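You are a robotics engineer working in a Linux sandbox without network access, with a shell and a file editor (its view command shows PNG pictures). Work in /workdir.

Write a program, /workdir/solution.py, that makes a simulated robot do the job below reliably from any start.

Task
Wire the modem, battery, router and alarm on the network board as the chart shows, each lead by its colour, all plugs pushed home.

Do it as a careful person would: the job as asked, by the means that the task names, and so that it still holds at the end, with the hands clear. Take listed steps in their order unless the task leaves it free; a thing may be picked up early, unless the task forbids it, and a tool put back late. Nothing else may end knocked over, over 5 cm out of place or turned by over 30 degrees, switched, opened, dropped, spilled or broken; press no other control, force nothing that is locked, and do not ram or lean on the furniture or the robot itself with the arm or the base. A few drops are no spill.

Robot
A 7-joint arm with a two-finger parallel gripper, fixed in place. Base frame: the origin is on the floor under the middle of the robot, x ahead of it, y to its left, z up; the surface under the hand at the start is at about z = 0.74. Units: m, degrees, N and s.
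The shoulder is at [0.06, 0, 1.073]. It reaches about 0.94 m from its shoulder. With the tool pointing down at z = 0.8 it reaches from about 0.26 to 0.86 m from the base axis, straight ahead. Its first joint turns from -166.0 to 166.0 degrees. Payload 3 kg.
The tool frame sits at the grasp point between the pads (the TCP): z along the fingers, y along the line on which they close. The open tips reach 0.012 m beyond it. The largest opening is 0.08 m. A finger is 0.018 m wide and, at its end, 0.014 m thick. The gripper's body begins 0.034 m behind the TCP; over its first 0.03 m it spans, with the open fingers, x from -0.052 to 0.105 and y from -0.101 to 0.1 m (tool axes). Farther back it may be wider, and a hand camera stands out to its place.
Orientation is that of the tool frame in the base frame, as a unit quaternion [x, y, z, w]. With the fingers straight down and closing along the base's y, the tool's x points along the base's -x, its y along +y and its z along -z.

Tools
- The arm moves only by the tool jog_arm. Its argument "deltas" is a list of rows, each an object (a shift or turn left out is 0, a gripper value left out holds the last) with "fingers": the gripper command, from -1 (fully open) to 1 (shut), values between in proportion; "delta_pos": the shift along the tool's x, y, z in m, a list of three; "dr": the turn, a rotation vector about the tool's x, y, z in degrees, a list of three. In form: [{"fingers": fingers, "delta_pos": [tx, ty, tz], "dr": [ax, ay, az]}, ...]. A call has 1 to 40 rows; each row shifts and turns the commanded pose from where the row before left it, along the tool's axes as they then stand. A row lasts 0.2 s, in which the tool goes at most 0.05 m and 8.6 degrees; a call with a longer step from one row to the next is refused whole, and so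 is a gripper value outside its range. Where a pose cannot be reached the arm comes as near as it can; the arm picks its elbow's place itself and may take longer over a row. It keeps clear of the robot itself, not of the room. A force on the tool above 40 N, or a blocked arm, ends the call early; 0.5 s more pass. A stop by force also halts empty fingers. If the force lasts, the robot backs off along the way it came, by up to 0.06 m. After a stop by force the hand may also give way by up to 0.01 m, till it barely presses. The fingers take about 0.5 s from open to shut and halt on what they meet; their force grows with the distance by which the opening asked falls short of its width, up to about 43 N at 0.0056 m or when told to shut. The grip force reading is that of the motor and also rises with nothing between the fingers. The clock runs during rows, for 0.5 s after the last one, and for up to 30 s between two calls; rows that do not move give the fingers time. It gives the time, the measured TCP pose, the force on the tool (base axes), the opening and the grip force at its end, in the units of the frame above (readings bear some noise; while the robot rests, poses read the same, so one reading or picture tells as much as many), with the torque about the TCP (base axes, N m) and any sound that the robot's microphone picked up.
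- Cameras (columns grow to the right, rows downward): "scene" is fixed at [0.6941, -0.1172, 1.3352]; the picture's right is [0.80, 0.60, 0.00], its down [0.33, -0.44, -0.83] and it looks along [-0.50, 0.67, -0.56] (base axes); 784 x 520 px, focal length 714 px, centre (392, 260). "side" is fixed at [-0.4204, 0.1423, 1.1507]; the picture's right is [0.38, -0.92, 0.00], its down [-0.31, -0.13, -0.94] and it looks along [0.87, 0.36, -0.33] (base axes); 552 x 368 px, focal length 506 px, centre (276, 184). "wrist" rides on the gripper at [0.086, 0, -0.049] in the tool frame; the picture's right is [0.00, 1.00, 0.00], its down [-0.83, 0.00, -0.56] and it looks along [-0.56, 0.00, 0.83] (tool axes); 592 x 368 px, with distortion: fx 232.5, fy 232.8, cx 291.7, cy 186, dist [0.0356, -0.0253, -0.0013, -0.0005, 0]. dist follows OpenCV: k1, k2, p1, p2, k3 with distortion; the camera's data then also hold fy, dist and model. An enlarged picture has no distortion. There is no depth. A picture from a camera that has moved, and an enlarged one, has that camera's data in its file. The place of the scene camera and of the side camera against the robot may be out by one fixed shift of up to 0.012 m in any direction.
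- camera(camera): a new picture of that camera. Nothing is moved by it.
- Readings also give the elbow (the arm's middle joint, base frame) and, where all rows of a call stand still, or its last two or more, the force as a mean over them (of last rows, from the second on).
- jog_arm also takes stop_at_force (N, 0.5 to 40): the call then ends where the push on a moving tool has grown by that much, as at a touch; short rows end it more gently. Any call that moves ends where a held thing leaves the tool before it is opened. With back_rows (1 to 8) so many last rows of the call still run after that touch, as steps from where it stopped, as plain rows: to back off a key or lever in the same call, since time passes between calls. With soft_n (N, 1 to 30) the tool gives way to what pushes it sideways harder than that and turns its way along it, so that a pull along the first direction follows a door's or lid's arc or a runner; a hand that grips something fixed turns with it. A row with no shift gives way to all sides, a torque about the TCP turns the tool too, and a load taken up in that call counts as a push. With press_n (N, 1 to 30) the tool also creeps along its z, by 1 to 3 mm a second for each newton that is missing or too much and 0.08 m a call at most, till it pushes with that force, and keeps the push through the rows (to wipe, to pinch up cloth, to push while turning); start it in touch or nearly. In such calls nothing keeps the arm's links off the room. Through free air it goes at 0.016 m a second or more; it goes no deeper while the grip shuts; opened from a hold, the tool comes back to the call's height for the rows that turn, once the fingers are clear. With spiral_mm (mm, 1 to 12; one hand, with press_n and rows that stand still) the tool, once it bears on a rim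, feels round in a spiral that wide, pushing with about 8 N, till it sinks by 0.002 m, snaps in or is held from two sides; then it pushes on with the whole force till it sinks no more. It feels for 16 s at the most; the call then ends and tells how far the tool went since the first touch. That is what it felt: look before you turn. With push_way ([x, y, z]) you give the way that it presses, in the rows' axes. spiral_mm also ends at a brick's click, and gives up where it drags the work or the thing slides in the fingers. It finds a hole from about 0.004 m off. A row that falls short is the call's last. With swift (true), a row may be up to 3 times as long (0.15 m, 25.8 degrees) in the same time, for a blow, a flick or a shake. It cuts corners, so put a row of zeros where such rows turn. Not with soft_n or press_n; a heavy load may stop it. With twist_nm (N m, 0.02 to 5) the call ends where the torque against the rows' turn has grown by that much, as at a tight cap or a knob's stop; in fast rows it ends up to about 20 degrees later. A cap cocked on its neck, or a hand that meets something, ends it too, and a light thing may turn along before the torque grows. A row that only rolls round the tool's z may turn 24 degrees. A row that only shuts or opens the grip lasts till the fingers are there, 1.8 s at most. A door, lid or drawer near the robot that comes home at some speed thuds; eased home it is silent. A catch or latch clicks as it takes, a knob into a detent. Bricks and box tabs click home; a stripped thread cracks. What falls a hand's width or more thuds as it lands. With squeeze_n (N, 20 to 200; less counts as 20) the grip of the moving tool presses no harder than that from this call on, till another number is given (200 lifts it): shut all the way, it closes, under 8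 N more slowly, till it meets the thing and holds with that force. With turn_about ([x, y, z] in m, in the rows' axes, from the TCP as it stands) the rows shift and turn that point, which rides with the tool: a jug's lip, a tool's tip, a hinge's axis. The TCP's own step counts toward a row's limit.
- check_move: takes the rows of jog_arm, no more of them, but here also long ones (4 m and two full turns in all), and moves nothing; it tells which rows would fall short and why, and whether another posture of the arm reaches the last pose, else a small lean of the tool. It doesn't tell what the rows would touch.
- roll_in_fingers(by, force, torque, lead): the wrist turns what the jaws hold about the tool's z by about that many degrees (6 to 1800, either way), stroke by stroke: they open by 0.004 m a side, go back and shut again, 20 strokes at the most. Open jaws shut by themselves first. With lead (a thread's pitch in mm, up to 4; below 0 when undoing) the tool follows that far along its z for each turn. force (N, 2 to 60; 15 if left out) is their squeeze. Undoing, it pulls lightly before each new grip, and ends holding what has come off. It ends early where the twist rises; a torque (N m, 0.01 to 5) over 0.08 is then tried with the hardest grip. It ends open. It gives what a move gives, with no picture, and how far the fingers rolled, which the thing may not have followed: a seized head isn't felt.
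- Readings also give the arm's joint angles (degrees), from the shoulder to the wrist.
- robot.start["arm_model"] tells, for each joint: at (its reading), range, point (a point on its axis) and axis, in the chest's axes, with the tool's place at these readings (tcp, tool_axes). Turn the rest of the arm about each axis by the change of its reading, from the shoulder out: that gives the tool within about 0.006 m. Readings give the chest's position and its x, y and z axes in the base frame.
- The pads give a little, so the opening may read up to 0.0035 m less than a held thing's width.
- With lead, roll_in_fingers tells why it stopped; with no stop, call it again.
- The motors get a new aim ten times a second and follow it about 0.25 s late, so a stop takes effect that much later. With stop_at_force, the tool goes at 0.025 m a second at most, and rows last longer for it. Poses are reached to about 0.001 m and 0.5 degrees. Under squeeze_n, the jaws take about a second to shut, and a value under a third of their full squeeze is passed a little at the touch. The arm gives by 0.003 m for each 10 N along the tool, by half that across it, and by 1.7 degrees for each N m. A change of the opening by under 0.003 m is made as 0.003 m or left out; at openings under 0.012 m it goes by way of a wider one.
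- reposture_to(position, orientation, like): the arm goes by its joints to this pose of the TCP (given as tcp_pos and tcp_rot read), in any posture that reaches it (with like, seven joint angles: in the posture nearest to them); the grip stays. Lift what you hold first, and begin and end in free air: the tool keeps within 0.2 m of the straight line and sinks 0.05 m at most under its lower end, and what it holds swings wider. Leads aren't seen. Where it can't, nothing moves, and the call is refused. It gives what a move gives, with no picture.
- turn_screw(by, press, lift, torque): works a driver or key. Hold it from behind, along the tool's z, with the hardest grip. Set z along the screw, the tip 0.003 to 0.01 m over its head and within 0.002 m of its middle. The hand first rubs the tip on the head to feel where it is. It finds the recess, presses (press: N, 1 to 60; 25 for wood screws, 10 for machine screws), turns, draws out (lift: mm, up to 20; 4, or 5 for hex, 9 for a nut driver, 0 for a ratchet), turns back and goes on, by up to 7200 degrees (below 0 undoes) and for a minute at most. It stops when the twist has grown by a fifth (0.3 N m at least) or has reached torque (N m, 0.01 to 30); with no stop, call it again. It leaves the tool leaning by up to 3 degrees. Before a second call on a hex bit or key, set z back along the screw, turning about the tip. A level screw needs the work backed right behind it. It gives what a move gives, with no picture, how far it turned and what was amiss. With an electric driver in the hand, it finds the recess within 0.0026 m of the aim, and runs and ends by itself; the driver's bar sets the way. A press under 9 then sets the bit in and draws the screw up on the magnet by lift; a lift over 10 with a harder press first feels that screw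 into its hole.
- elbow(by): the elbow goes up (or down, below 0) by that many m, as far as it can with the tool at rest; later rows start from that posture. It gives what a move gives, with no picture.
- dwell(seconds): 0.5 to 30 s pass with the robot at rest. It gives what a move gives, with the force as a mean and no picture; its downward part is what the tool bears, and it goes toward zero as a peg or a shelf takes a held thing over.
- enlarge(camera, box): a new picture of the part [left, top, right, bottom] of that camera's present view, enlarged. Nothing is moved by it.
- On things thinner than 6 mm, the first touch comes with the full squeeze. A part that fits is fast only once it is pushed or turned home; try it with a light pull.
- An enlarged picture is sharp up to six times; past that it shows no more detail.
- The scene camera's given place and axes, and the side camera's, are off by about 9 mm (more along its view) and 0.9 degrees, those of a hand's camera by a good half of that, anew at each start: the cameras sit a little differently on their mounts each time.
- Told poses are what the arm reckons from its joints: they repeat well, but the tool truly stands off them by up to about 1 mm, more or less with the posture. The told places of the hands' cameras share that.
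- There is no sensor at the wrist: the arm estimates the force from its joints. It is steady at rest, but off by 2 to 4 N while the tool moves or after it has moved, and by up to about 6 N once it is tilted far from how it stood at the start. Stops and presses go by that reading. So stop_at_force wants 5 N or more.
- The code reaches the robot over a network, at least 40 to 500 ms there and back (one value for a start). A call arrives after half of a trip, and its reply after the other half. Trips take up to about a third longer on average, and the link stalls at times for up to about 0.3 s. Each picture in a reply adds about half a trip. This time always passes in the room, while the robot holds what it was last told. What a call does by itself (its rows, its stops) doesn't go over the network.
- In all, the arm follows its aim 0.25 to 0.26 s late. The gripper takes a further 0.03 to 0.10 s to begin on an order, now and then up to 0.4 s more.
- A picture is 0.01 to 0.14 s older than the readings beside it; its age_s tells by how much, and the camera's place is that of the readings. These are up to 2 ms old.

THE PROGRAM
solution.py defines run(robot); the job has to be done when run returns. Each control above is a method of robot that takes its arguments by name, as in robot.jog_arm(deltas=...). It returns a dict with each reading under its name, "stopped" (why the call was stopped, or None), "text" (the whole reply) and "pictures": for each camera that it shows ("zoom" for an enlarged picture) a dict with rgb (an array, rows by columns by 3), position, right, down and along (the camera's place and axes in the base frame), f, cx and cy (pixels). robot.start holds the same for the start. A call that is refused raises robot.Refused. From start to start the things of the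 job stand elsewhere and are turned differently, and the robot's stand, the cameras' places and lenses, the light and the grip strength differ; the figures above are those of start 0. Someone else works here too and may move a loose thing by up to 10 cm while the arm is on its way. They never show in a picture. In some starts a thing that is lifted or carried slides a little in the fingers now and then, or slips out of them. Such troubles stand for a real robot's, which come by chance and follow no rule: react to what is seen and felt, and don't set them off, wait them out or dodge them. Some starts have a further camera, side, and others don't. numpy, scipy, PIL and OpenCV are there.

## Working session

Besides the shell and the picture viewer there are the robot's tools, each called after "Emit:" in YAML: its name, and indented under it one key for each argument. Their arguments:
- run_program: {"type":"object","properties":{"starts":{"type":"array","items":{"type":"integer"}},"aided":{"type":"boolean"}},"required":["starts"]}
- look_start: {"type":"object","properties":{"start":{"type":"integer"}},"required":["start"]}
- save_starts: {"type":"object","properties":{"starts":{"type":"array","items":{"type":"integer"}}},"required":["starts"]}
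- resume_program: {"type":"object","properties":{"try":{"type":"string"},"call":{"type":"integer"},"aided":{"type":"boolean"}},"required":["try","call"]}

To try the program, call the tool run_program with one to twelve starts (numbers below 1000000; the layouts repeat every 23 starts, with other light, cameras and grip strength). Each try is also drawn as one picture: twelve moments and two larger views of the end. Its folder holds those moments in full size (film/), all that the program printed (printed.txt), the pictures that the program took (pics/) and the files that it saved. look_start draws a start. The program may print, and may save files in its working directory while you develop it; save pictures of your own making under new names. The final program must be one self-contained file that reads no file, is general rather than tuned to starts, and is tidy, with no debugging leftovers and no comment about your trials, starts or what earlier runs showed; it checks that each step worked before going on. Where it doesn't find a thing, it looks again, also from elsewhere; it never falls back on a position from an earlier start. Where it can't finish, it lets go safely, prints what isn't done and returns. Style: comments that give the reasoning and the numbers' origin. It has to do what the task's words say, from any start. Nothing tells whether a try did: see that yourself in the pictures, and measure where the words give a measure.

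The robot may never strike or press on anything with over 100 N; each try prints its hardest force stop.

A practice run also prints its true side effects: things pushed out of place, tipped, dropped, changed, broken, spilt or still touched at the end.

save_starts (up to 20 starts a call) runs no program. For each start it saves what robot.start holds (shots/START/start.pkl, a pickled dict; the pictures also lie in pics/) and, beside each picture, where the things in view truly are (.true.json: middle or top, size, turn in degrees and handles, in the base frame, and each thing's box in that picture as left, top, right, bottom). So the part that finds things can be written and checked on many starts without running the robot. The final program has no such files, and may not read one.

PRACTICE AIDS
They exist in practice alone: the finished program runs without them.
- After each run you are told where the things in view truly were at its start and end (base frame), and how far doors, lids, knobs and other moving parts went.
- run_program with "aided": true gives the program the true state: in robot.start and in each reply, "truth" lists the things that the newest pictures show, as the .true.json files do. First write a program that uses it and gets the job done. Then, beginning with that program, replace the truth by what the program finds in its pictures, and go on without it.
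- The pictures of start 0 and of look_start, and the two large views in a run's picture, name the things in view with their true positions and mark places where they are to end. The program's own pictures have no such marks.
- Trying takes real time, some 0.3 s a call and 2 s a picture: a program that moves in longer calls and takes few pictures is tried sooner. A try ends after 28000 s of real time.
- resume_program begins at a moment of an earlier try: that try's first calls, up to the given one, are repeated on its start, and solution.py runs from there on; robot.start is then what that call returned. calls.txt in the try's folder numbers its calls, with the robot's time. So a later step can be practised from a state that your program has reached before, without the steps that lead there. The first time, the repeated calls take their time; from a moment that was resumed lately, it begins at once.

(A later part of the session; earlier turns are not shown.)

```bash
cd /workdir; cat src/b_vision.py; cat dev/lib.py
```

```text
# ---------------------------------------------------------------- pictures

def told_frame(picture):
    """Where the camera is said to be: x right, y down, z along the view."""
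    frame = np.eye(4)
    axes = np.column_stack([picture[name] for name in ("right", "down", "along")])
    frame[:3, :3] = Rotation.from_matrix(axes).as_matrix()
    frame[:3, 3] = picture["position"]
    return frame


class View:
    """An enlarged (so undistorted) picture; mount is the camera's true frame in the told one."""

    def __init__(self, picture, mount):
        self.rgb = np.ascontiguousarray(picture["rgb"])
        self.told = told_frame(picture)
        self.frame = self.told @ mount
        self.f = picture["f"]
        self.centre = np.array([picture["cx"], picture["cy"]]) - 0.5  # pixel middles are whole

    def project(self, points, mount=None):
        seen = carry(inverse(self.frame if mount is None else self.told @ mount), points)
        return self.f * seen[..., :2] / np.maximum(seen[..., 2:], 1e-3) + self.centre

    def shows(self, pixels, margin=0):
        high, wide = self.rgb.shape[:2]
        return ((pixels >= margin) & (pixels <= np.array([wide, high]) - 1 - margin)).all(-1)

    def sample(self, image, points):
        """The image's values at a grid of points in space, and which of them it shows."""
        pixels = self.project(points).astype(np.float32)
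        values = cv2.remap(image, pixels, None, cv2.INTER_LINEAR, borderMode=cv2.BORDER_REPLICATE)
        return values, self.shows(pixels)

    def wood(self):
        """The board's colour in this light: the median of all that is tan."""
        pixels = self.rgb[::4, ::4].reshape(-1, 3).astype(np.float32)
        r, g, b = pixels.T
        tan = (r > 0.97 * g) & (r < 1.5 * g) & (b < 0.85 * g) & (g > 50)
        return np.median(pixels[tan] if tan.sum() > 100 else pixels, axis=0) + 1


def grid(frame, xs, ys, z=0.0):
    x, y = np.meshgrid(xs, ys)
    return carry(frame, np.stack([x, y, np.full_like(x, z)], -1))


def likeness(rgb, wood, colour):
    """About 1 on a lead of this colour and 0 on wood.  Divided by the wood's colour, the
    plastics read (0.9, 0.3, 0.4), (0.3, 0.6, 1.8), (1.2, 1.4, 2.0) and (0.25, 0.3, 0.4);
    differences between the channels ignore shadows on the wood."""
    r, g, b = np.moveaxis(rgb.astype(np.float32) / np.float32(wood), -1, 0)
    if colour == "red":
        return (r - g) / 0.55
    if colour == "blue":
        return (b - 2 * r) / 1.0
    if colour == "white":
        return np.minimum((b - r) / 0.6, 2 * r - 1)
    return (1 - np.maximum(np.maximum(r, g), 0.5 * b)) / 0.7


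# ---------------------------------------------------------------- the board

def board_pattern(u, v):
    """log(green/red) and log(blue/red) of the board's parts, less the wood's."""
    tints = ((0.17, 0.6), (0.32, 0.6), (0.2, 0.66), (0.15, 0.42))  # white, green, white, cream
    pattern = np.zeros(u.shape + (2,), np.float32)
    for (left, right), tint in zip(BOXES, tints):
        pattern[(u > left) & (u < right) & (v > 0) & (v < BOX_DEPTH)] = tint
    return pattern * np.float32([3, 1])  # green tells the ends apart, so it weighs more


def match_board(view, guess, span, turns):
    """The board's frame within span and the given turns of a guess, and the correlation."""
    rgb = cv2.GaussianBlur(view.rgb, (0, 0), 1.5).astype(np.float32) / view.wood() + 0.02
    tints = np.clip(np.log(rgb[..., 1:] / rgb[..., :1]), 0, [0.35, 0.65]).astype(np.float32)
    tints *= np.float32([3, 1])

    def footprints(frame, us, vs):
        # A box covers both its foot and its top; this strips off its slanting sides.
        foot, shown = view.sample(tints, grid(frame, us, vs, 0.004))
        top, _ = view.sample(tints, grid(frame, us, vs, BOX_HIGH))
        return np.minimum(foot, top) * shown[..., None]

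    def axes(step, more=0.0):
        return np.arange(-0.35 - more, 0.35 + more, step), np.arange(-0.09 - more, 0.13 + more, step)

    step = 0.005
    pattern = board_pattern(*np.meshgrid(*axes(step)))
    found = []
    for turn in turns:
        frame = guess @ pose(heading=turn)
        scores = cv2.matchTemplate(footprints(frame, *axes(step, span)), pattern, cv2.TM_CCOEFF_NORMED)
        _, score, _, (i, j) = cv2.minMaxLoc(scores)
        found.append((score, frame @ pose(i * step - span, j * step - span)))
    rough = max(found, key=lambda item: item[0])[1]

    fine = axes(0.002)
    pattern = cv2.GaussianBlur(board_pattern(*np.meshgrid(fine[0], fine[1])), (0, 0), 1.0)

    def moved(x):  # a degree moves the row's ends by 5 mm
        return rough @ pose(x[0] * 0.005, x[1] * 0.005, 0, x[2])

    def misfit(x):
        return -cv2.matchTemplate(footprints(moved(x), *fine), pattern, cv2.TM_CCOEFF_NORMED)[0, 0]

    best = minimize(misfit, np.zeros(3), method="Nelder-Mead", options={
        "initial_simplex": np.vstack([np.zeros(3), np.eye(3)]), "xatol": 0.05, "fatol": 1e-3})
    return moved(best.x), -best.fun


def socket_point(board, socket):
    return carry(board, (SOCKETS[socket], 0, SOCKET_HIGH))


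def match_sockets(view, board, sockets, span):
    """Pixels of those sockets that show as dark marks of the right shape, all shifted
    alike, by span at most, from where they are expected."""
    step, side = 0.00025, 0.010
    marks = np.arange(-40, 41) * step
    x, y = np.meshgrid(marks, marks)
    around = np.arange(-round((span + side) / step), round((span + side) / step) + 1) * step
    grey = np.log(view.rgb.mean(-1, dtype=np.float32) + 10)
    faces, scores = {}, {}
    for name in sockets:
        if not view.shows(view.project(socket_point(board, name)), 8):
            continue
        # Network sockets are 12.5 x 9 mm, power sockets 6.4 mm across.
        dark = (abs(x) < 0.00625) & (abs(y) < 0.0045) if "AN" in name else np.hypot(x, y) < 0.0032
        inner = slice(None) if "AN" in name else slice(12, -12)
        mark = cv2.GaussianBlur(-dark.astype(np.float32), (0, 0), 2)[inner, inner]
        faces[name] = board @ pose(SOCKETS[name], 0, SOCKET_HIGH, roll=90)
        flat, _ = view.sample(grey, grid(faces[name], around, around))
        scores[name] = cv2.matchTemplate(flat[inner, inner], mark, cv2.TM_CCOEFF_NORMED)
    if not scores:
        return {}
    slack = np.ones((25, 25), np.uint8)  # the shifts may differ by 3 mm
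    votes = sum(cv2.dilate(np.maximum(score, 0), slack) ** 4 for score in scores.values())
    _, _, _, peak = cv2.minMaxLoc(cv2.GaussianBlur(votes, (0, 0), 4))
    near = np.zeros(votes.shape, np.uint8)
    cv2.circle(near, peak, 20, 1, -1)
    found = {}
    for name, score in scores.items():
        _, best, _, (i, j) = cv2.minMaxLoc(score, near)
        pixel = view.project(carry(faces[name], (around[i + 40], around[j + 40], 0)))
        if best > 0.8 and view.shows(pixel, 8):
            found[name] = pixel
    return found


def fit_to_sockets(sightings, board, mount, calibrate):
    """Board frame (and, to calibrate, its height and the camera's mount) that best explain
    sightings of (view, socket, pixel); also the worst miss, in metres at the socket."""
    # How far each unknown is likely to be off: mm and degrees.
    leeway = np.array([10, 10, 0.5] + ([5] + [10] * 3 + [1] * 3 if calibrate else []), float)
    if calibrate:
        leeway[2] = 3

    def frames(x):
        x = np.r_[x, np.zeros(10 - len(x))]
        middle = pose(np.mean([SOCKETS[name] for _, name, _ in sightings]))
        return (board @ middle @ pose(x[0] / 1e3, x[1] / 1e3, x[3] / 1e3, x[2]) @ inverse(middle),
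                mount @ pose(*x[4:7] / 1e3, *x[7:]))

    def misses(x):
        new_board, new_mount = frames(x)
        out = []
        for view, name, pixel in sightings:
            point = socket_point(new_board, name)
            scale = np.linalg.norm(point - view.frame[:3, 3]) / view.f
            out.append((view.project(point, new_mount) - pixel) * scale)
        return np.ravel(out)

    # A sighting is good to about 0.2 mm.
    best = least_squares(lambda x: np.r_[misses(x) / 0.0002, x / leeway], np.zeros(len(leeway)),
                         loss="soft_l1", f_scale=2, diff_step=None)
    return (*frames(best.x), abs(misses(best.x)).max())


# ---------------------------------------------------------------- the plugs

MAP_STEP = 0.001


def lead_maps(view, frame, xs, ys, colour, heights):
    """Top views of a lead, one for each height above the frame.  Each place is compared
    with the wood around it, which takes out glare and the arm's shadow."""
    maps = []
    for height in heights:
        flat, shown = view.sample(view.rgb, grid(frame, xs, ys, height))
        wood = cv2.medianBlur(flat, 51).astype(np.float32) + 1
        maps.append(np.clip(likeness(flat, wood, colour) * 1.6 - 0.3, 0, 1) * shown)
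    return maps


def spot_plugs(view, board, plug, us, vs):
    """(score, frame on the board) of all that looks like such a plug lying on the board."""
    low, middle, high = lead_maps(view, board, us, vs, plug.colour, (0.003, AXIS_HIGH, 0.009))
    solid = np.minimum(low, high)  # a body fills both heights, a cord does not
    x, y = np.meshgrid(*[np.arange(-30, 31) * MAP_STEP] * 2)
    headings = np.arange(0, 360, 10)
    scores = []
    for heading in headings:
        along, across = carry(pose(heading=-heading), np.stack([x, y, 0 * x], -1))[..., :2].transpose(2, 0, 1)
        across = abs(across)

        def mean(image, region):
            return cv2.filter2D(image, -1, (region / region.sum()).astype(np.float32))

        body = mean(solid, (abs(along) < 0.012) & (across < plug.width / 2 - 0.001))
        beside = mean(solid, (abs(along) < 0.02) & (abs(across - plug.width / 2 - 0.004) < 0.002))
        ahead = mean(solid, (along > 0.0155) & (along < 0.029) & (across < 0.005))
        boot = mean(middle, (along < -0.015) & (along > -0.029) & (across < 0.002))
        scores.append(body * (0.6 + 0.4 * boot) - 0.7 * beside - 0.4 * ahead)
    scores = np.array(scores)
    best = scores.max(0)
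    found = []
    while True:
        _, score, _, (i, j) = cv2.minMaxLoc(best)
        if score < 0.3:
            return found
        found.append((score, pose(us[i], vs[j], AXIS_HIGH, headings[scores[:, j, i].argmax()])))
        cv2.circle(best, (i, j), 16, 0, -1)


def outline(view, plug, frame, held):
    """Points of the plug's model on its silhouette, and their outward normals in the picture."""
    pixels = [view.project(carry(frame, part)).astype(np.float32) for part in plug.parts + [plug.cord]]
    rings = [cv2.convexHull(part, returnPoints=False)[:, 0] for part in pixels]
    points, normals = [], []
    for k, part in enumerate(plug.parts):
        ring = np.r_[rings[k], rings[k][0]]
        sides = np.diff(pixels[k][ring], axis=0)
        lengths = np.linalg.norm(sides, axis=1)
        ends = np.r_[0, np.cumsum(lengths)]
        for at in np.arange(0, ends[-1], ends[-1] / (90 if k == 0 else 40)):
            i = min(np.searchsorted(ends, at, "right") - 1, len(sides) - 1)
            share = (at - ends[i]) / max(lengths[i], 1e-6)
            point = part[ring[i]] * (1 - share) + part[ring[i + 1]] * share
            pixel = tuple(map(float, pixels[k][ring[i]] + share * sides[i]))
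            covered = any(cv2.pointPolygonTest(pixels[m][rings[m]], pixel, True) > -2
                          for m in range(len(pixels)) if m != k)
            # The pads sink into the sides that they hold, and hide their true edge.
            padded = held and k == 0 and abs(point[0]) < 0.0085 and abs(point[1]) > 0.004
            if not covered and not padded:
                points.append(point)
                normals.append(np.array([sides[i][1], -sides[i][0]]) / max(lengths[i], 1e-6))
    return np.array(points), np.array(normals)


def fit_plug(view, plug, guess, leeway, search, held=False):
    """Lay the plug's silhouette on the edges of its colour, starting from a guess that may
    be off by leeway (mm and degrees, as in pose) and by search (m) in the picture.
    Gives the frame and the share of the silhouette that lies on an edge."""
    image = cv2.GaussianBlur(likeness(view.rgb, view.wood(), plug.colour), (0, 0), 0.8)
    per_metre = view.f / np.linalg.norm(guess[:3, 3] - view.frame[:3, 3])
    leeway = np.array(leeway, float)
    x = np.zeros(6)

    def moved(x):
        return guess @ pose(*x[:3] / 1e3, *x[3:])

    for reach in np.geomspace(search, 0.0006, 8) * per_metre:
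        points, normals = outline(view, plug, moved(x), held)
        starts = view.project(carry(moved(x), points))
        steps = np.arange(-np.ceil(reach) - 2, np.ceil(reach) + 2.1, 0.5)
        lines = (starts[:, None] + steps[:, None] * normals[:, None]).astype(np.float32)
        profile = cv2.remap(image, lines, None, cv2.INTER_LINEAR, borderMode=cv2.BORDER_REPLICATE)
        drop = profile[:, :-8] - profile[:, 8:]  # over 4 pixels, outward
        steps = steps[4:-4]
        peak = (drop * np.exp(-0.5 * (steps / reach) ** 2)).argmax(1)
        strength = drop[np.arange(len(peak)), peak]
        weights = np.maximum(drop - 0.6 * strength[:, None], 0) * (abs(steps - steps[peak, None]) < 3)
        offsets = (weights * steps).sum(1) / (weights.sum(1) + 1e-9)
        good = (strength > 0.1) & view.shows(starts)
        edges = starts + offsets[:, None] * normals

        def gaps(x):
            return ((view.project(carry(moved(x), points)) - edges) * normals).sum(1) / per_metre

        # An edge is good to about 0.15 mm once the search has narrowed.
        noise = max(0.00015, reach / per_metre / 5)
        for _ in range(3):
            gap = gaps(x) / noise
            slopes = np.array([(gaps(x + 0.01 * e) / noise - gap) / 0.01 for e in np.eye(6)]).T
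            weighted = slopes.T * good * np.minimum(strength / 0.3, 1) / (1 + (gap / 2) ** 2)
            x = x - np.linalg.solve(weighted @ slopes + np.diag(leeway ** -2), weighted @ gap + x / leeway ** 2)
    return moved(x), np.mean(good & (abs(gaps(x)) < 0.0005))

import sys, json, pickle, glob, os, time
sys.path.insert(0,'/workdir/dev'); from mont import mont
for f in sorted(glob.glob('/workdir/src/[a-y]_*.py')): exec(open(f).read())
def load_pic(path):
    p=json.load(open(path[:-4]+'.json')); p['rgb']=cv2.imread(path)[...,::-1].copy(); return p
def draw_plug(view,plug,frame,held=False,im=None,col=(0,255,0)):
    im=view.rgb[...,::-1].copy() if im is None else im
    P,N=outline(view,plug,frame,held)
    for q in view.project(carry(frame,P)): cv2.circle(im,(int(round(q[0])),int(round(q[1]))),1,col,-1)
    return im
np.set_printoptions(precision=2,suppress=True,linewidth=160)
def mm(T): return numbers(T)*[1e3,1e3,1e3,1,1,1]
```

```bash
cd /workdir; cat dev/base.py; cat dev/t1.py; cat dev/mont.py dev/logm.py
```

```text
import numpy as np, cv2, pickle, time
from scipy.spatial.transform import Rotation as Rot

def down(yaw_deg, pitch=0.0):
    """Tool axes with the fingers down and tool -x heading yaw_deg."""
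    return (Rot.from_euler('z', yaw_deg, degrees=True) * Rot.from_quat([0,1,0,0]) * Rot.from_euler('y', pitch, degrees=True)).as_matrix()

class Arm:
    def __init__(s, robot):
        s.r = robot; s.last = robot.start; s.log=[]
    @property
    def p(s): return np.array(s.last['tcp_pos'], float)
    @property
    def R(s): return Rot.from_quat(s.last['tcp_rot']).as_matrix()
    def rows(s, way, step=0.04, turn=8.0):
        p, R = s.p, s.R; out=[]
        for q, Q in way:
            q=np.array(q,float)
            rv = Rot.from_matrix(R.T@Q).as_rotvec()
            n = max(1,int(np.ceil(max(np.linalg.norm(q-p)/step, np.degrees(np.linalg.norm(rv))/turn))))
            for i in range(n):
                Ri = R@Rot.from_rotvec(rv*i/n).as_matrix()
                out.append(dict(delta_pos=(Ri.T@(q-p)/n).tolist(), dr=np.degrees(rv/n).tolist()))
            p,R=q,Q
        return out
    def jog(s, rows, **k):
        t=time.time()
        s.last = s.r.jog_arm(deltas=rows, **k)
        return s.last
    def go(s, p, R=None, fingers=None, step=0.04, turn=8.0, **k):
        R = s.R if R is None else R
        rows = s.rows([(p,R)], step, turn)
        if fingers is not None: rows[0]['fingers']=fingers
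        for i in range(0,len(rows),40): s.jog(rows[i:i+40], **k)
        print('go', np.round(p,4), 'err mm', np.round((s.p-p)*1e3,1), 'deg', np.round(np.degrees(Rot.from_matrix(R.T@s.R).as_rotvec()),2), 'F', s.last['force'], s.last['stopped'], 'gap', s.last['finger_gap'], 't', s.last['time_s'], list(s.last.get('pictures',{})))
        return s.last
    def pic(s, tag, cam='wrist', box=None):
        r = s.r.camera(camera=cam) if box is None else s.r.enlarge(camera=cam, box=list(box))
        p = list(r['pictures'].values())[0]
        s.log.append(dict(tag=tag, pic=p, p=s.p, R=s.R, gap=s.last['finger_gap'], truth=r.get('truth')))
        print(tag, p['rgb'].shape, p['f'], p['cx'], p['cy'], list(r))
        return p
    def save(s, name='log.pkl'):
        pickle.dump(s.log, open(name,'wb'))
exec(open('dev/lib.py').read())
X=np.load('dev/cam0.npy'); M=np.eye(4); M[:3,3]=X[:3]; M[:3,:3]=Rotation.from_rotvec(X[3:6]).as_matrix()
L2=pickle.load(open('runs/002_start0/log.pkl','rb'));L3=pickle.load(open('runs/003_start0/log.pkl','rb'));L4=pickle.load(open('runs/004_start0/log.pkl','rb'))
t=time.time()
v=View(L2[1]['pic'],np.eye(4)); B,s=match_board(v,pose(0.35,0.6,0.752),0.3,np.arange(0,360,4)); print(mm(B),s,time.time()-t)
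v=View(L2[1]['pic'],M); B2,s=match_board(v,pose(0.35,0.6,0.752),0.15,np.arange(-20,21,2)); print(mm(B2),s)
S=[]
for k in range(12):
    v=View(L3[k]['pic'],np.eye(4)); f=match_sockets(v,B,SOCKETS,0.025); print(k,list(f)); S+=[(v,n,p) for n,p in f.items()]
t=time.time(); B3,M3,miss=fit_to_sockets(S,B,np.eye(4),True); print(mm(B3),mm(M3),mm(M),miss,time.time()-t)
v=View(L2[1]['pic'],M)
for c in CHART:
    t=time.time(); print(c,[(round(s,2),mm(f)[[0,1,3]]) for s,f in spot_plugs(v,B3,Plug(c),np.arange(-.38,.38,.001),np.arange(-.24,-.01,.001))],time.time()-t)
ims=[]
for k in range(12,20):
    pl=Plug('blue' if k<16 else 'black'); g=pose(0.5405,0.407,0.758) if k<16 else pose(0.35,0.454,0.758)
    v=View(L3[k]['pic'],M); t=time.time(); F,q=fit_plug(v,pl,g@pose(.002,.002,0,6),[5,5,3,10,3,3],0.005); print(k,mm(F),round(q,2),round(time.time()-t,2)); ims.append(draw_plug(v,pl,F))
for k,l in enumerate(L4):
    if l['tag'] in('grip','lift','front'):
        pl=Plug('black' if k<18 else 'red'); H=np.eye(4);H[:3,:3]=l['R'];H[:3,3]=l['p'];H=H@HAND_TO_TOOL
        v=View(l['pic'],M); F,q=fit_plug(v,pl,H@pose(0.001,0,-0.0075),[5,1,4,1,1,8],0.004,True); print(k,l['tag'],mm(inverse(H)@F),mm(F)[2],round(q,2))
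        if l['tag']!='lift': ims.append(draw_plug(v,pl,F,True))
mont(ims,'view/a.png',4,444,280)
import sys, cv2, numpy as np
def mont(files, out, cols=3, w=592, h=373):
    ims=[]
    for f in files:
        im=cv2.imread(f) if isinstance(f,str) else f
        s=min(w/im.shape[1],h/im.shape[0])
        im2=cv2.resize(im,None,fx=s,fy=s,interpolation=cv2.INTER_AREA if s<1 else cv2.INTER_CUBIC)
        c=np.zeros((h,w,3),np.uint8); c[:im2.shape[0],:im2.shape[1]]=im2[:h,:w]
        if isinstance(f,str): cv2.putText(c,f.split('/')[-1][:-4],(4,16),0,0.55,(0,0,255),2)
        ims.append(c)
    while len(ims)%cols: ims.append(np.zeros((h,w,3),np.uint8))
    cv2.imwrite(out,np.vstack([np.hstack(ims[i:i+cols]) for i in range(0,len(ims),cols)]))
if __name__=='__main__':
    mont(sys.argv[3:],sys.argv[1],int(sys.argv[2]))
import sys,pickle,cv2
sys.path.insert(0,'dev'); from mont import mont
L=pickle.load(open(sys.argv[1]+'/log.pkl','rb'))
tags=sys.argv[4].split(',')
ims=[]
for i,l in enumerate(L):
    if l['tag'] in tags:
        im=l['pic']['rgb'][...,::-1].copy(); cv2.putText(im,f"{i} {l['tag']}",(4,20),0,0.7,(0,0,255),2); ims.append(im)
cols=int(sys.argv[3]); w=min(592,1600//cols)
mont(ims,sys.argv[2],cols,w,int(w*0.63))
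```

View /workdir/start0/pics/000_scene.png

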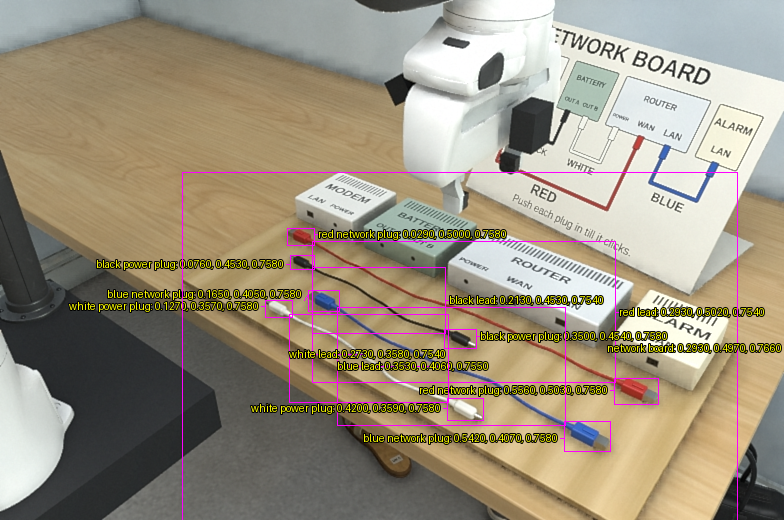

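```bash
cd /workdir; ls runs/004_start0 runs/004_start0/film; cat runs/004_start0/printed.txt | cut -c1-260 | head -120
```

```text
runs/004_start0:
calls.txt
film
film.png
log.pkl
pics
printed.txt
solution.py

runs/004_start0/film:
00_0s.png
01_19s.png
02_29s.png
03_44s.png
04_55s.png
05_73s.png
06_85s.png
07_102s.png
08_110s.png
09_130s.png
10_149s.png
11_166s.png
go [0.4071 0.3844 0.9   ] err mm [-0.7  0.3 -0.1] deg [0.   0.   0.11] F [0.6, 1.7, 1.8] None gap 0.08 t 1.5 []
go [0.293 0.4   1.   ] err mm [ 0.2 -0.1 -0.6] deg [-0.   -0.16 -0.16] F [1.4, 1.4, 0.7] None gap 0.08 t 4.9 []
over (368, 592, 3) 232.5 291.7 186.0 ['stopped', 'text', 'taken', 'truth', 'pictures']
[{'name': 'black power plug', 'centre': [0.076, 0.453, 0.758], 'size': [0.012, 0.012, 0.046], 'yaw': 90.0, 'tilt': 90, 'foot_top_z': [0.752, 0.764]}, {'name': 'black power plug', 'centre': [0.35, 0.454, 0.758], 'size': [0.012, 0.012, 0.046], 'yaw': -90.0, 'til
go [0.077  0.453  0.8355] err mm [ 0.1 -1.  -1. ] deg [ 0.11 -0.   -0.23] F [-0.2, 2.3, 0.8] None gap 0.0304 t 8.7 []
go [0.077  0.453  0.7755] err mm [-0.5 -0.1  0.1] deg [-0.23  0.   -0.  ] F [0.9, 1.3, 3.2] None gap 0.0304 t 10.0 []
go [0.077  0.453  0.7655] err mm [0.9 0.  0.7] deg [-0.11  0.   -0.  ] F [0.4, 0.5, 1.5] None gap 0.0304 t 11.2 []
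pre (373, 592, 3) 863.2 294.7 -49.8 ['stopped', 'text', '3.71 times; it has an f, cx and cy of its own', 'truth', 'pictures']
time_s: 13.0 | tcp_pos: [0.0778, 0.4528, 0.7661] | force: [0.4, 0.4, 1.5] | mean force: [0.39, 0.38, 1.46] | wrist_torque: [-0.13, 0.07, 0.0] | finger_gap: 0.0109 | finger_force: 43.0
grip (373, 592, 3) 863.2 294.7 -49.8 ['stopped', 'text', '3.71 times; it has an f, cx and cy of its own', 'truth', 'pictures']
go [0.077  0.453  0.8005] err mm [-0.3  0.1 -0.5] deg [-0.11  0.   -0.  ] F [1.0, 1.3, 0.6] None gap 0.0109 t 14.8 []
lift (373, 592, 3) 863.2 294.7 -49.8 ['stopped', 'text', '3.71 times; it has an f, cx and cy of its own', 'truth', 'pictures']
go [0.0648 0.4961 0.8007] err mm [0.6 0.2 0.5] deg [ 0.   -0.16  0.17] F [0.6, -0.1, 2.0] None gap 0.0109 t 19.2 []
go [0.0647 0.5121 0.7817] err mm [-0.1 -0.   0.4] deg [ 0.   -0.16  0.17] F [0.7, -1.2, -0.6] None gap 0.0109 t 20.7 []
go [0.0647 0.5121 0.7817] err mm [-0.2 -0.1  0.5] deg [-0.08 -0.08  0.17] F [0.6, -1.0, -0.5] None gap 0.0109 t 21.7 []
front (373, 592, 3) 863.2 294.7 -49.8 ['stopped', 'text', '3.71 times; it has an f, cx and cy of its own', 'truth', 'pictures']
frontw (368, 592, 3) 232.5 291.7 186.0 ['stopped', 'text', 'taken', 'truth', 'pictures']
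scene (520, 784, 3) 714.3 392.0 260.0 ['stopped', 'text', 'taken', 'truth', 'pictures']
0 [-0.5 -2.9 -0.2] time_s: 24.4 | tcp_pos: [0.0641, 0.5132, 0.7815] | force: [0.8, -0.1, -0.1] | wrist_torque: [0.09, 0.19, 0.01] | finger_gap: 0.0109 | finger_force: 43.3
1 [ 0.7 -2.3 -0.4] time_s: 25.4 | tcp_pos: [0.0653, 0.5138, 0.7813] | force: [0.4, 0.8, 0.3] | wrist_torque: [-0.07, 0.06, -0.02] | finger_gap: 0.0109 | finger_force: 43.5
2 [-0.2 -1.4 -0.2] time_s: 26.5 | tcp_pos: [0.0644, 0.5147, 0.7815] | force: [1.6, -0.3, -0.3] | wrist_torque: [0.12, 0.16, -0.04] | finger_gap: 0.0109 | finger_force: 43.1
3 [-0.3 -0.3 -0.7] time_s: 27.6 | tcp_pos: [0.0643, 0.5158, 0.781] | force: [-2.0, -1.6, 0.0] | wrist_torque: [0.23, -0.17, -0.04] | finger_gap: 0.0109 | finger_force: 42.9
4 [-0.8  0.1 -0.9] time_s: 28.6 | tcp_pos: [0.0638, 0.5162, 0.7808] | force: [-2.6, -1.8, -1.2] | wrist_torque: [-0.1, 0.07, -0.06] | finger_gap: 0.0109 | finger_force: 43.5
5 [-0.9  0.9 -0.9] time_s: 29.7 | tcp_pos: [0.0637, 0.517, 0.7808] | force: [-3.5, -2.6, -1.3] | wrist_torque: [0.0, 0.03, -0.05] | finger_gap: 0.0109 | finger_force: 42.8
6 [-0.9  1.7 -1.2] time_s: 30.7 | tcp_pos: [0.0637, 0.5178, 0.7805] | force: [-3.7, -4.6, -1.4] | wrist_torque: [0.14, 0.03, -0.02] | finger_gap: 0.0109 | finger_force: 43.2
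7 [-1.   2.3 -1. ] time_s: 31.8 | tcp_pos: [0.0636, 0.5184, 0.7807] | force: [-4.5, -5.3, -1.2] | wrist_torque: [0.03, -0.06, -0.02] | finger_gap: 0.0109 | finger_force: 43.5
8 [-1.1  2.5 -1. ] time_s: 32.8 | tcp_pos: [0.0635, 0.5186, 0.7807] | force: [-4.5, -6.3, -0.7] | wrist_torque: [0.05, -0.04, -0.01] | finger_gap: 0.0109 | finger_force: 43.3
9 [-0.9  3.9 -1.2] time_s: 33.9 | tcp_pos: [0.0637, 0.52, 0.7805] | force: [-3.7, -8.3, -0.7] | wrist_torque: [0.15, 0.07, 0.02] | finger_gap: 0.0109 | finger_force: 43.2
10 [-0.8  4.4 -0.7] time_s: 34.9 | tcp_pos: [0.0638, 0.5205, 0.781] | force: [-3.2, -8.1, 0.4] | wrist_torque: [-0.07, 0.07, -0.01] | finger_gap: 0.0109 | finger_force: 43.1
11 [-0.8  4.6 -0.6] time_s: 36.0 | tcp_pos: [0.0638, 0.5207, 0.7811] | force: [-3.2, -9.2, 1.0] | wrist_torque: [-0.07, 0.07, -0.02] | finger_gap: 0.0109 | finger_force: 43.4
12 [-0.9  5.1 -0.9] time_s: 37.0 | tcp_pos: [0.0637, 0.5212, 0.7808] | force: [-2.5, -11.7, 1.7] | wrist_torque: [0.09, 0.07, -0.06] | finger_gap: 0.0109 | finger_force: 42.8
13 [-0.8  5.6 -0.9] time_s: 38.1 | tcp_pos: [0.0638, 0.5217, 0.7808] | force: [-3.7, -12.8, 2.0] | wrist_torque: [0.0, 0.07, 0.0] | finger_gap: 0.0109 | finger_force: 43.0
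14 [-0.9  8.2 -1. ] time_s: 39.1 | tcp_pos: [0.0637, 0.5243, 0.7807] | force: [-3.1, -8.4, 0.3] | wrist_torque: [0.09, 0.04, 0.08] | finger_gap: 0.0109 | finger_force: 43.1 | heard: snap
15 [-1.   8.8 -1. ] time_s: 40.2 | tcp_pos: [0.0636, 0.5249, 0.7807] | force: [-3.5, -8.7, -0.6] | wrist_torque: [0.09, 0.08, 0.11] | finger_gap: 0.0109 | finger_force: 43.1
16 [-1.   9.3 -1. ] time_s: 41.2 | tcp_pos: [0.0636, 0.5254, 0.7807] | force: [-1.1, -11.4, 1.2] | wrist_torque: [0.07, 0.2, 0.09] | finger_gap: 0.0109 | finger_force: 43.3
17 [-0.8  9.5 -1. ] time_s: 42.3 | tcp_pos: [0.0638, 0.5256, 0.7807] | force: [-2.5, -13.7, 1.8] | wrist_torque: [0.08, 0.22, 0.1] | finger_gap: 0.0109 | finger_force: 42.9
18 [-0.8  9.5 -1. ] time_s: 43.4 | tcp_pos: [0.0638, 0.5256, 0.7807] | force: [-1.4, -16.2, 2.7] | wrist_torque: [0.09, 0.23, 0.09] | finger_gap: 0.0109 | finger_force: 43.0
19 [-0.9  9.8 -1. ] time_s: 44.4 | tcp_pos: [0.0637, 0.5259, 0.7807] | force: [-1.4, -21.2, 4.5] | wrist_torque: [0.21, 0.25, 0.07] | finger_gap: 0.0109 | finger_force: 42.6
20 [-0.9  9.8 -1. ] time_s: 45.5 | tcp_pos: [0.0637, 0.5259, 0.7807] | force: [-1.5, -20.8, 3.5] | wrist_torque: [0.2, 0.24, 0.07] | finger_gap: 0.0109 | finger_force: 43.0
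21 [-1.1 12.2 -1. ] time_s: 46.5 | tcp_pos: [0.0635, 0.5283, 0.7807] | force: [-1.6, -19.2, 2.6] | wrist_torque: [0.11, 0.33, -0.07] | finger_gap: 0.0109 | finger_force: 42.7
in (373, 592, 3) 863.2 294.7 -49.8 ['stopped', 'text', '3.71 times; it has an f, cx and cy of its own', 'truth', 'pictures']
time_s: 49.1 | tcp_pos: [0.0635, 0.5284, 0.7808] | force: [3.4, -2.0, 0.0] | mean force: [2.88, -2.02, -0.08] | wrist_torque: [0.17, 0.42, -0.11] | finger_gap: 0.0279 | finger_force: 0.1
rel (373, 592, 3) 863.2 294.7 -49.8 ['stopped', 'text', '3.71 times; it has an f, cx and cy of its own', 'truth', 'pictures']
go [0.0635 0.5284 0.8308] err mm [0.8 5.2 0.7] deg [ 0.41 -0.24  0.08] F [-0.1, 1.5, -1.4] None gap 0.0279 t 50.9 []
go [0.0643 0.5336 0.9   ] err mm [0.2 0.2 0. ] deg [ 0.   -0.16 -0.16] F [1.1, 1.0, -1.5] None gap 0.0279 t 52.2 []
go [0.293 0.4   1.   ] err mm [ 1.2 -1.  -1. ] deg [-0.08 -0.08 -0.16] F [-0.2, 2.0, 0.3] None gap 0.0279 t 54.6 []
over (368, 592, 3) 232.5 291.7 186.0 ['stopped', 'text', 'taken', 'truth', 'pictures']
[{'name': 'black power plug', 'centre': [0.063, 0.53, 0.773], 'size': [0.012, 0.012, 0.046], 'yaw': 0.0, 'tilt': 90, 'foot_top_z': [0.767, 0.779]}, {'name': 'black power plug', 'centre': [0.276, 0.43, 0.758], 'size': [0.012, 0.012, 0.046], 'yaw': -86.0, 'tilt'
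go [0.275  0.4299 0.8355] err mm [-0.2  0.3 -0.8] deg [-0.01  0.34  0.33] F [-1.0, 1.5, 1.7] None gap 0.031 t 58.2 []
go [0.275  0.4299 0.7755] err mm [-1.1  0.3  0.4] deg [-0.11 -0.   -0.13] F [1.1, 0.1, 1.5] None gap 0.031 t 59.5 []
go [0.275  0.4299 0.7655] err mm [ 0.7 -0.1  2.3] deg [ 0.11  0.   -0.01] F [0.3, 0.6, 4.8] None gap 0.031 t 60.9 []
pre (373, 592, 3) 863.2 294.7 -49.8 ['stopped', 'text', '3.71 times; it has an f, cx and cy of its own', 'truth', 'pictures']
time_s: 62.6 | tcp_pos: [0.2756, 0.4296, 0.7669] | force: [-1.7, -0.1, 4.6] | mean force: [-0.95, -0.11, 4.75] | wrist_torque: [-0.15, 0.03, 0.02] | finger_gap: 0.0109 | finger_force: 42.9
grip (373, 592, 3) 863.2 294.7 -49.8 ['stopped', 'text', '3.71 times; it has an f, cx and cy of its own', 'truth', 'pictures']
go [0.275  0.4299 0.8005] err mm [ 0.1 -0.1 -1.2] deg [ 0.23 -0.11 -0.01] F [0.4, 2.1, 0.0] None gap 0.0109 t 64.2 []
lift (373, 592, 3) 863.2 294.7 -49.8 ['stopped', 'text', '3.71 times; it has an f, cx and cy of its own', 'truth', 'pictures']
go [0.1557 0.4967 0.8005] err mm [-0.4  0.1  0. ] deg [-0.08 -0.41  0.01] F [0.7, 0.4, 1.3] None gap 0.0109 t 68.6 []
go [0.1556 0.5127 0.7815] err mm [-0.3  0.1 -0.5] deg [0.24 0.24 0.17] F [0.2, 0.2, -0.7] None gap 0.0109 t 70.1 []
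go [0.1556 0.5127 0.7815] err mm [ 0.2 -0.2  0.8] deg [-0.08 -0.24  0.17] F [-1.3, 1.0, -0.1] None gap 0.0109 t 71.1 []
front (373, 592, 3) 863.2 294.7 -49.8 ['stopped', 'text', '3.71 times; it has an f, cx and cy of its own', 'truth', 'pictures']
frontw (368, 592, 3) 232.5 291.7 186.0 ['stopped', 'text', 'taken', 'truth', 'pictures']
scene (520, 784, 3) 714.3 392.0 260.0 ['stopped', 'text', 'taken', 'truth', 'pictures']
[-1.  13.8  0.7] time_s: 78.5 | tcp_pos: [0.1545, 0.5305, 0.7822] | force: [-2.4, -1.8, 0.6] | mean force: [-1.09, -8.95, 1.66] | wrist_torque: [0.2, -0.12, -0.06] | finger_gap: 0.0109 | finger_force: 43.2 | the tool went since the first touch: [-0.0001, 0.007
in (373, 592, 3) 863.2 294.7 -49.8 ['stopped', 'text', '3.71 times; it has an f, cx and cy of its own', 'truth', 'pictures']
time_s: 80.3 | tcp_pos: [0.1546, 0.5305, 0.7822] | force: [-2.0, -1.4, 0.8] | mean force: [-2.05, -1.49, 0.72] | wrist_torque: [0.16, -0.13, -0.04] | finger_gap: 0.0279 | finger_force: 0.0
rel (373, 592, 3) 863.2 294.7 -49.8 ['stopped', 'text', '3.71 times; it has an f, cx and cy of its own', 'truth', 'pictures']
go [0.1546 0.5305 0.8322] err mm [ 0.4  0.3 -0.4] deg [0. 0. 0.] F [0.8, 1.7, 1.1] None gap 0.0279 t 82.2 []
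go [0.155  0.5308 0.9   ] err mm [-0.1  0.7  0. ] deg [-0.08 -0.08 -0.  ] F [0.1, 0.1, -1.3] None gap 0.0279 t 83.4 []
go [0.293 0.4   1.   ] err mm [-0.2 -0.2  1. ] deg [-0.41  0.24 -0.16] F [-0.1, 2.2, -1.3] None gap 0.0279 t 85.5 []
over (368, 592, 3) 232.5 291.7 186.0 ['stopped', 'text', 'taken', 'truth', 'pictures']
[{'name': 'red network plug', 'centre': [0.029, 0.503, 0.758], 'size': [0.015, 0.013, 0.049], 'yaw': 90.0, 'tilt': 90, 'foot_top_z': [0.752, 0.765]}, {'name': 'red network plug', 'centre': [0.556, 0.504, 0.758], 'size': [0.015, 0.013, 0.049], 'yaw': -90.0, 'ti
go [0.0315 0.503  0.8355] err mm [ 1.3  0.8 -2.3] deg [-0.11  0.46 -0.  ] F [2.0, 1.0, 0.8] None gap 0.031 t 89.3 []
go [0.0315 0.503  0.7755] err mm [0.  0.  0.2] deg [ 0.34  0.11 -0.  ] F [0.3, 2.1, 1.9] None gap 0.031 t 90.5 []
go [0.0315 0.503  0.7655] err mm [-0.2  0.2  4.5] deg [ 0.11 -0.34 -0.  ] F [0.4, -0.8, -0.3] stopped in row 1: the force on the tool changed by as much as was asked; the commanded pose now lies on the row's line, as far along as the tool got gap 0.0307 t 92.0
pre (373, 592, 3) 863.2 294.7 -49.8 ['stopped', 'text', '3.71 times; it has an f, cx and cy of its own', 'truth', 'pictures']
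time_s: 93.8 | tcp_pos: [0.0313, 0.5031, 0.7698] | force: [0.7, 0.2, -1.8] | mean force: [0.63, 0.13, -1.59] | wrist_torque: [-0.04, 0.21, -0.08] | finger_gap: 0.0139 | finger_force: 42.9
grip (373, 592, 3) 863.2 294.7 -49.8 ['stopped', 'text', '3.71 times; it has an f, cx and cy of its own', 'truth', 'pictures']
go [0.0315 0.503  0.8005] err mm [-0.5 -0.5 -1.9] deg [-0.34 -0.23  0.11] F [0.3, 0.3, -4.1] None gap 0.0139 t 95.4 []
lift (373, 592, 3) 863.2 294.7 -49.8 ['stopped', 'text', '3.71 times; it has an f, cx and cy of its own', 'truth', 'pictures']
go [0.0128 0.493  0.8006] err mm [0.6 0.1 0.8] deg [ 0.32 -0.16 -0.48] F [1.5, 1.2, 0.1] None gap 0.0139 t 99.8 []
go [0.0127 0.509  0.7816] err mm [ 0.  -0.1  0.7] deg [ 0.   -0.16  0.49] F [0.9, 0.2, 0.5] None gap 0.0139 t 101.6 []
go [0.0127 0.509  0.7816] err mm [-0.7  0.7 -0.4] deg [ 0.08 -0.08 -0.16] F [-0.9, -0.1, 2.1] None gap 0.0139 t 102.7 []
front (373, 592, 3) 863.2 294.7 -49.8 ['stopped', 'text', '3.71 times; it has an f, cx and cy of its own', 'truth', 'pictures']
frontw (368, 592, 3) 232.5 291.7 186.0 ['stopped', 'text', 'taken', 'truth', 'pictures']
scene (520, 784, 3) 714.3 392.0 260.0 ['stopped', 'text', 'taken', 'truth', 'pictures']
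0 [ 0.4 -2.7 -0.4] time_s: 105.3 | tcp_pos: [0.0131, 0.5103, 0.7812] | force: [-0.5, 1.0, 3.9] | wrist_torque: [-0.05, 0.02, 0.12] | finger_gap: 0.0139 | finger_force: 43.5
1 [-0.3 -1.9 -0.5] time_s: 106.4 | tcp_pos: [0.0124, 0.5111, 0.7811] | force: [-1.0, 0.2, 1.8] | wrist_torque: [0.05, -0.07, -0.06] | finger_gap: 0.0139 | finger_force: 43.7
2 [-0.2 -0.6 -0.7] time_s: 107.4 | tcp_pos: [0.0125, 0.5124, 0.7809] | force: [1.0, -0.3, 1.9] | wrist_torque: [0.09, 0.09, -0.09] | finger_gap: 0.0139 | finger_force: 43.1
3 [ 0.   0.3 -0.7] time_s: 108.5 | tcp_pos: [0.0127, 0.5133, 0.7809] | force: [0.2, -0.1, 0.4] | wrist_torque: [0.1, 0.08, -0.13] | finger_gap: 0.0139 | finger_force: 43.0
4 [ 0.2  1.8 -0.5] time_s: 109.6 | tcp_pos: [0.0129, 0.5148, 0.7811] | force: [-1.0, 0.8, -0.6] | wrist_torque: [-0.02, -0.05, -0.06] | finger_gap: 0.0139 | finger_force: 42.9
5 [ 0.2  1.9 -0.4] time_s: 110.6 | tcp_pos: [0.0129, 0.5149, 0.7812] | force: [-0.9, 0.8, -0.5] | wrist_torque: [-0.02, -0.05, -0.06] | finger_gap: 0.0139 | finger_force: 42.4
6 [-0.1  3.7 -0.3] time_s: 111.7 | tcp_pos: [0.0126, 0.5167, 0.7813] | force: [-0.3, -0.2, 2.7] | wrist_torque: [-0.09, 0.16, 0.02] | finger_gap: 0.0139 | finger_force: 42.7
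7 [ 0.   3.6 -0.4] time_s: 112.7 | tcp_pos: [0.0127, 0.5166, 0.7812] | force: [-0.5, -3.4, 2.9] | wrist_torque: [-0.12, 0.15, 0.01] | finger_gap: 0.0139 | finger_force: 42.9
8 [ 0.   3.6 -0.4] time_s: 113.8 | tcp_pos: [0.0127, 0.5166, 0.7812] | force: [-0.6, -3.2, 2.6] | wrist_torque: [-0.13, 0.15, 0.01] | finger_gap: 0.0139 | finger_force: 43.4
9 [ 0.   3.7 -0.2] time_s: 114.9 | tcp_pos: [0.0127, 0.5167, 0.7814] | force: [-0.3, -8.0, 3.8] | wrist_torque: [-0.18, 0.19, -0.01] | finger_gap: 0.0139 | finger_force: 42.9
10 [-0.1  3.8 -0.2] time_s: 116.0 | tcp_pos: [0.0126, 0.5168, 0.7814] | force: [1.0, -9.9, 4.4] | wrist_torque: [-0.11, 0.24, -0.03] | finger_gap: 0.0139 | finger_force: 43.3
11 [-0.2  3.8 -0.1] time_s: 117.1 | tcp_pos: [0.0125, 0.5168, 0.7815] | force: [0.6, -13.7, 5.9] | wrist_torque: [-0.12, 0.22, -0.04] | finger_gap: 0.0139 | finger_force: 43.0
12 [-0.7  4.7  0. ] time_s: 118.1 | tcp_pos: [0.012, 0.5177, 0.7816] | force: [-1.4, -13.4, 6.0] | wrist_torque: [0.02, 0.16, -0.02] | finger_gap: 0.0139 | finger_force: 43.3
13 [-0.7  4.9  0.2] time_s: 119.1 | tcp_pos: [0.012, 0.5179, 0.7818] | force: [-1.0, -15.6, 7.3] | wrist_torque: [0.02, 0.19, -0.02] | finger_gap: 0.0139 | finger_force: 43.1
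14 [-1.1  9.5  1.3] time_s: 120.2 | tcp_pos: [0.0116, 0.5225, 0.7829] | force: [-1.1, -8.2, 5.4] | wrist_torque: [0.12, 0.04, 0.02] | finger_gap: 0.0139 | finger_force: 42.9
15 [-1.1 11.8  1.7] time_s: 121.3 | tcp_pos: [0.0116, 0.5248, 0.7833] | force: [-1.3, -5.2, 5.2] | wrist_torque: [0.15, 0.08, -0.09] | finger_gap: 0.0139 | finger_force: 43.2
16 [-1.1 11.8  1.7] time_s: 122.3 | tcp_pos: [0.0116, 0.5248, 0.7833] | force: [-1.3, -5.2, 5.1] | wrist_torque: [0.16, 0.08, -0.1] | finger_gap: 0.0139 | finger_force: 42.8
17 [-1.1 12.5  1.6] time_s: 123.4 | tcp_pos: [0.0116, 0.5255, 0.7832] | force: [-0.6, -8.4, 6.6] | wrist_torque: [0.11, 0.13, -0.07] | finger_gap: 0.0139 | finger_force: 43.8
18 [-1.1 13.   1.6] time_s: 124.4 | tcp_pos: [0.0116, 0.526, 0.7832] | force: [-0.4, -10.7, 7.0] | wrist_torque: [0.21, 0.0, -0.04] | finger_gap: 0.0139 | finger_force: 43.2
19 [-1.  13.5  1.6] time_s: 125.5 | tcp_pos: [0.0117, 0.5265, 0.7832] | force: [-2.3, -11.9, 8.2] | wrist_torque: [0.11, 0.01, -0.04] | finger_gap: 0.0139 | finger_force: 42.5
20 [-1.  13.6  1.6] time_s: 126.5 | tcp_pos: [0.0117, 0.5266, 0.7832] | force: [-2.4, -12.7, 8.3] | wrist_torque: [0.11, 0.02, -0.03] | finger_gap: 0.0139 | finger_force: 42.7
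21 [-1.  14.3  1.5] time_s: 127.6 | tcp_pos: [0.0117, 0.5273, 0.7831] | force: [-0.9, -13.4, 8.6] | wrist_torque: [-0.01, -0.03, -0.06] | finger_gap: 0.0139 | finger_force: 43.3
in (373, 592, 3) 863.2 294.7 -49.8 ['stopped', 'text', '3.71 times; it has an f, cx and cy of its own', 'truth', 'pictures']
time_s: 129.6 | tcp_pos: [0.0114, 0.5291, 0.7833] | force: [-0.4, -1.3, 0.2] | mean force: [-0.43, -1.48, 0.19] | wrist_torque: [0.15, -0.15, -0.01] | finger_gap: 0.0279 | finger_force: 0.0
rel (373, 592, 3) 863.2 294.7 -49.8 ['stopped', 'text', '3.71 times; it has an f, cx and cy of its own', 'truth', 'pictures']
go [0.0114 0.5291 0.8333] err mm [ 1.3  1.9 -2.6] deg [0. 0. 0.] F [-1.3, 1.2, -1.2] None gap 0.0279 t 131.6 []
go [0.0127 0.531  0.9   ] err mm [ 0.4 -0.3  1.1] deg [ 0.   -0.16  0.  ] F [-0.3, 2.5, -1.2] None gap 0.0279 t 132.8 []
go [0.293 0.4   1.   ] err mm [ 0.   0.7 -0.5] deg [-0.24 -0.08 -0.32] F [-1.5, 0.0, 0.4] None gap 0.0279 t 135.4 []
over (368, 592, 3) 232.5 291.7 186.0 ['stopped', 'text', 'taken', 'truth', 'pictures']
[{'name': 'red network plug', 'centre': [0.012, 0.532, 0.773], 'size': [0.015, 0.013, 0.049], 'yaw': 1.0, 'tilt': 91, 'foot_top_z': [0.765, 0.78]}, {'name': 'red network plug', 'centre': [0.474, 0.498, 0.758], 'size': [0.015, 0.013, 0.049], 'yaw': -77.0, 'tilt
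go [0.4716 0.4974 0.8355] err mm [ 1.1 -0.7 -0.1] deg [ 0.15 -0.33  0.48] F [-0.5, 2.0, 0.8] None gap 0.031 t 138.9 []
go [0.4716 0.4974 0.7755] err mm [-0.3 -0.8  0.6] deg [ 0.23  0.03 -0.21] F [-1.3, 1.2, 1.1] None gap 0.031 t 140.1 []
go [0.4716 0.4974 0.7655] err mm [-0.2  0.8 -0.7] deg [-0.35  0.07 -0.21] F [-1.1, 1.5, 1.5] None gap 0.031 t 141.4 []
pre (373, 592, 3) 863.2 294.7 -49.8 ['stopped', 'text', '3.71 times; it has an f, cx and cy of its own', 'truth', 'pictures']
time_s: 143.2 | tcp_pos: [0.4713, 0.4982, 0.7649] | force: [-0.6, 0.8, 1.6] | mean force: [-0.74, 1.07, 1.54] | wrist_torque: [-0.04, 0.06, -0.07] | finger_gap: 0.0139 | finger_force: 43.0
```

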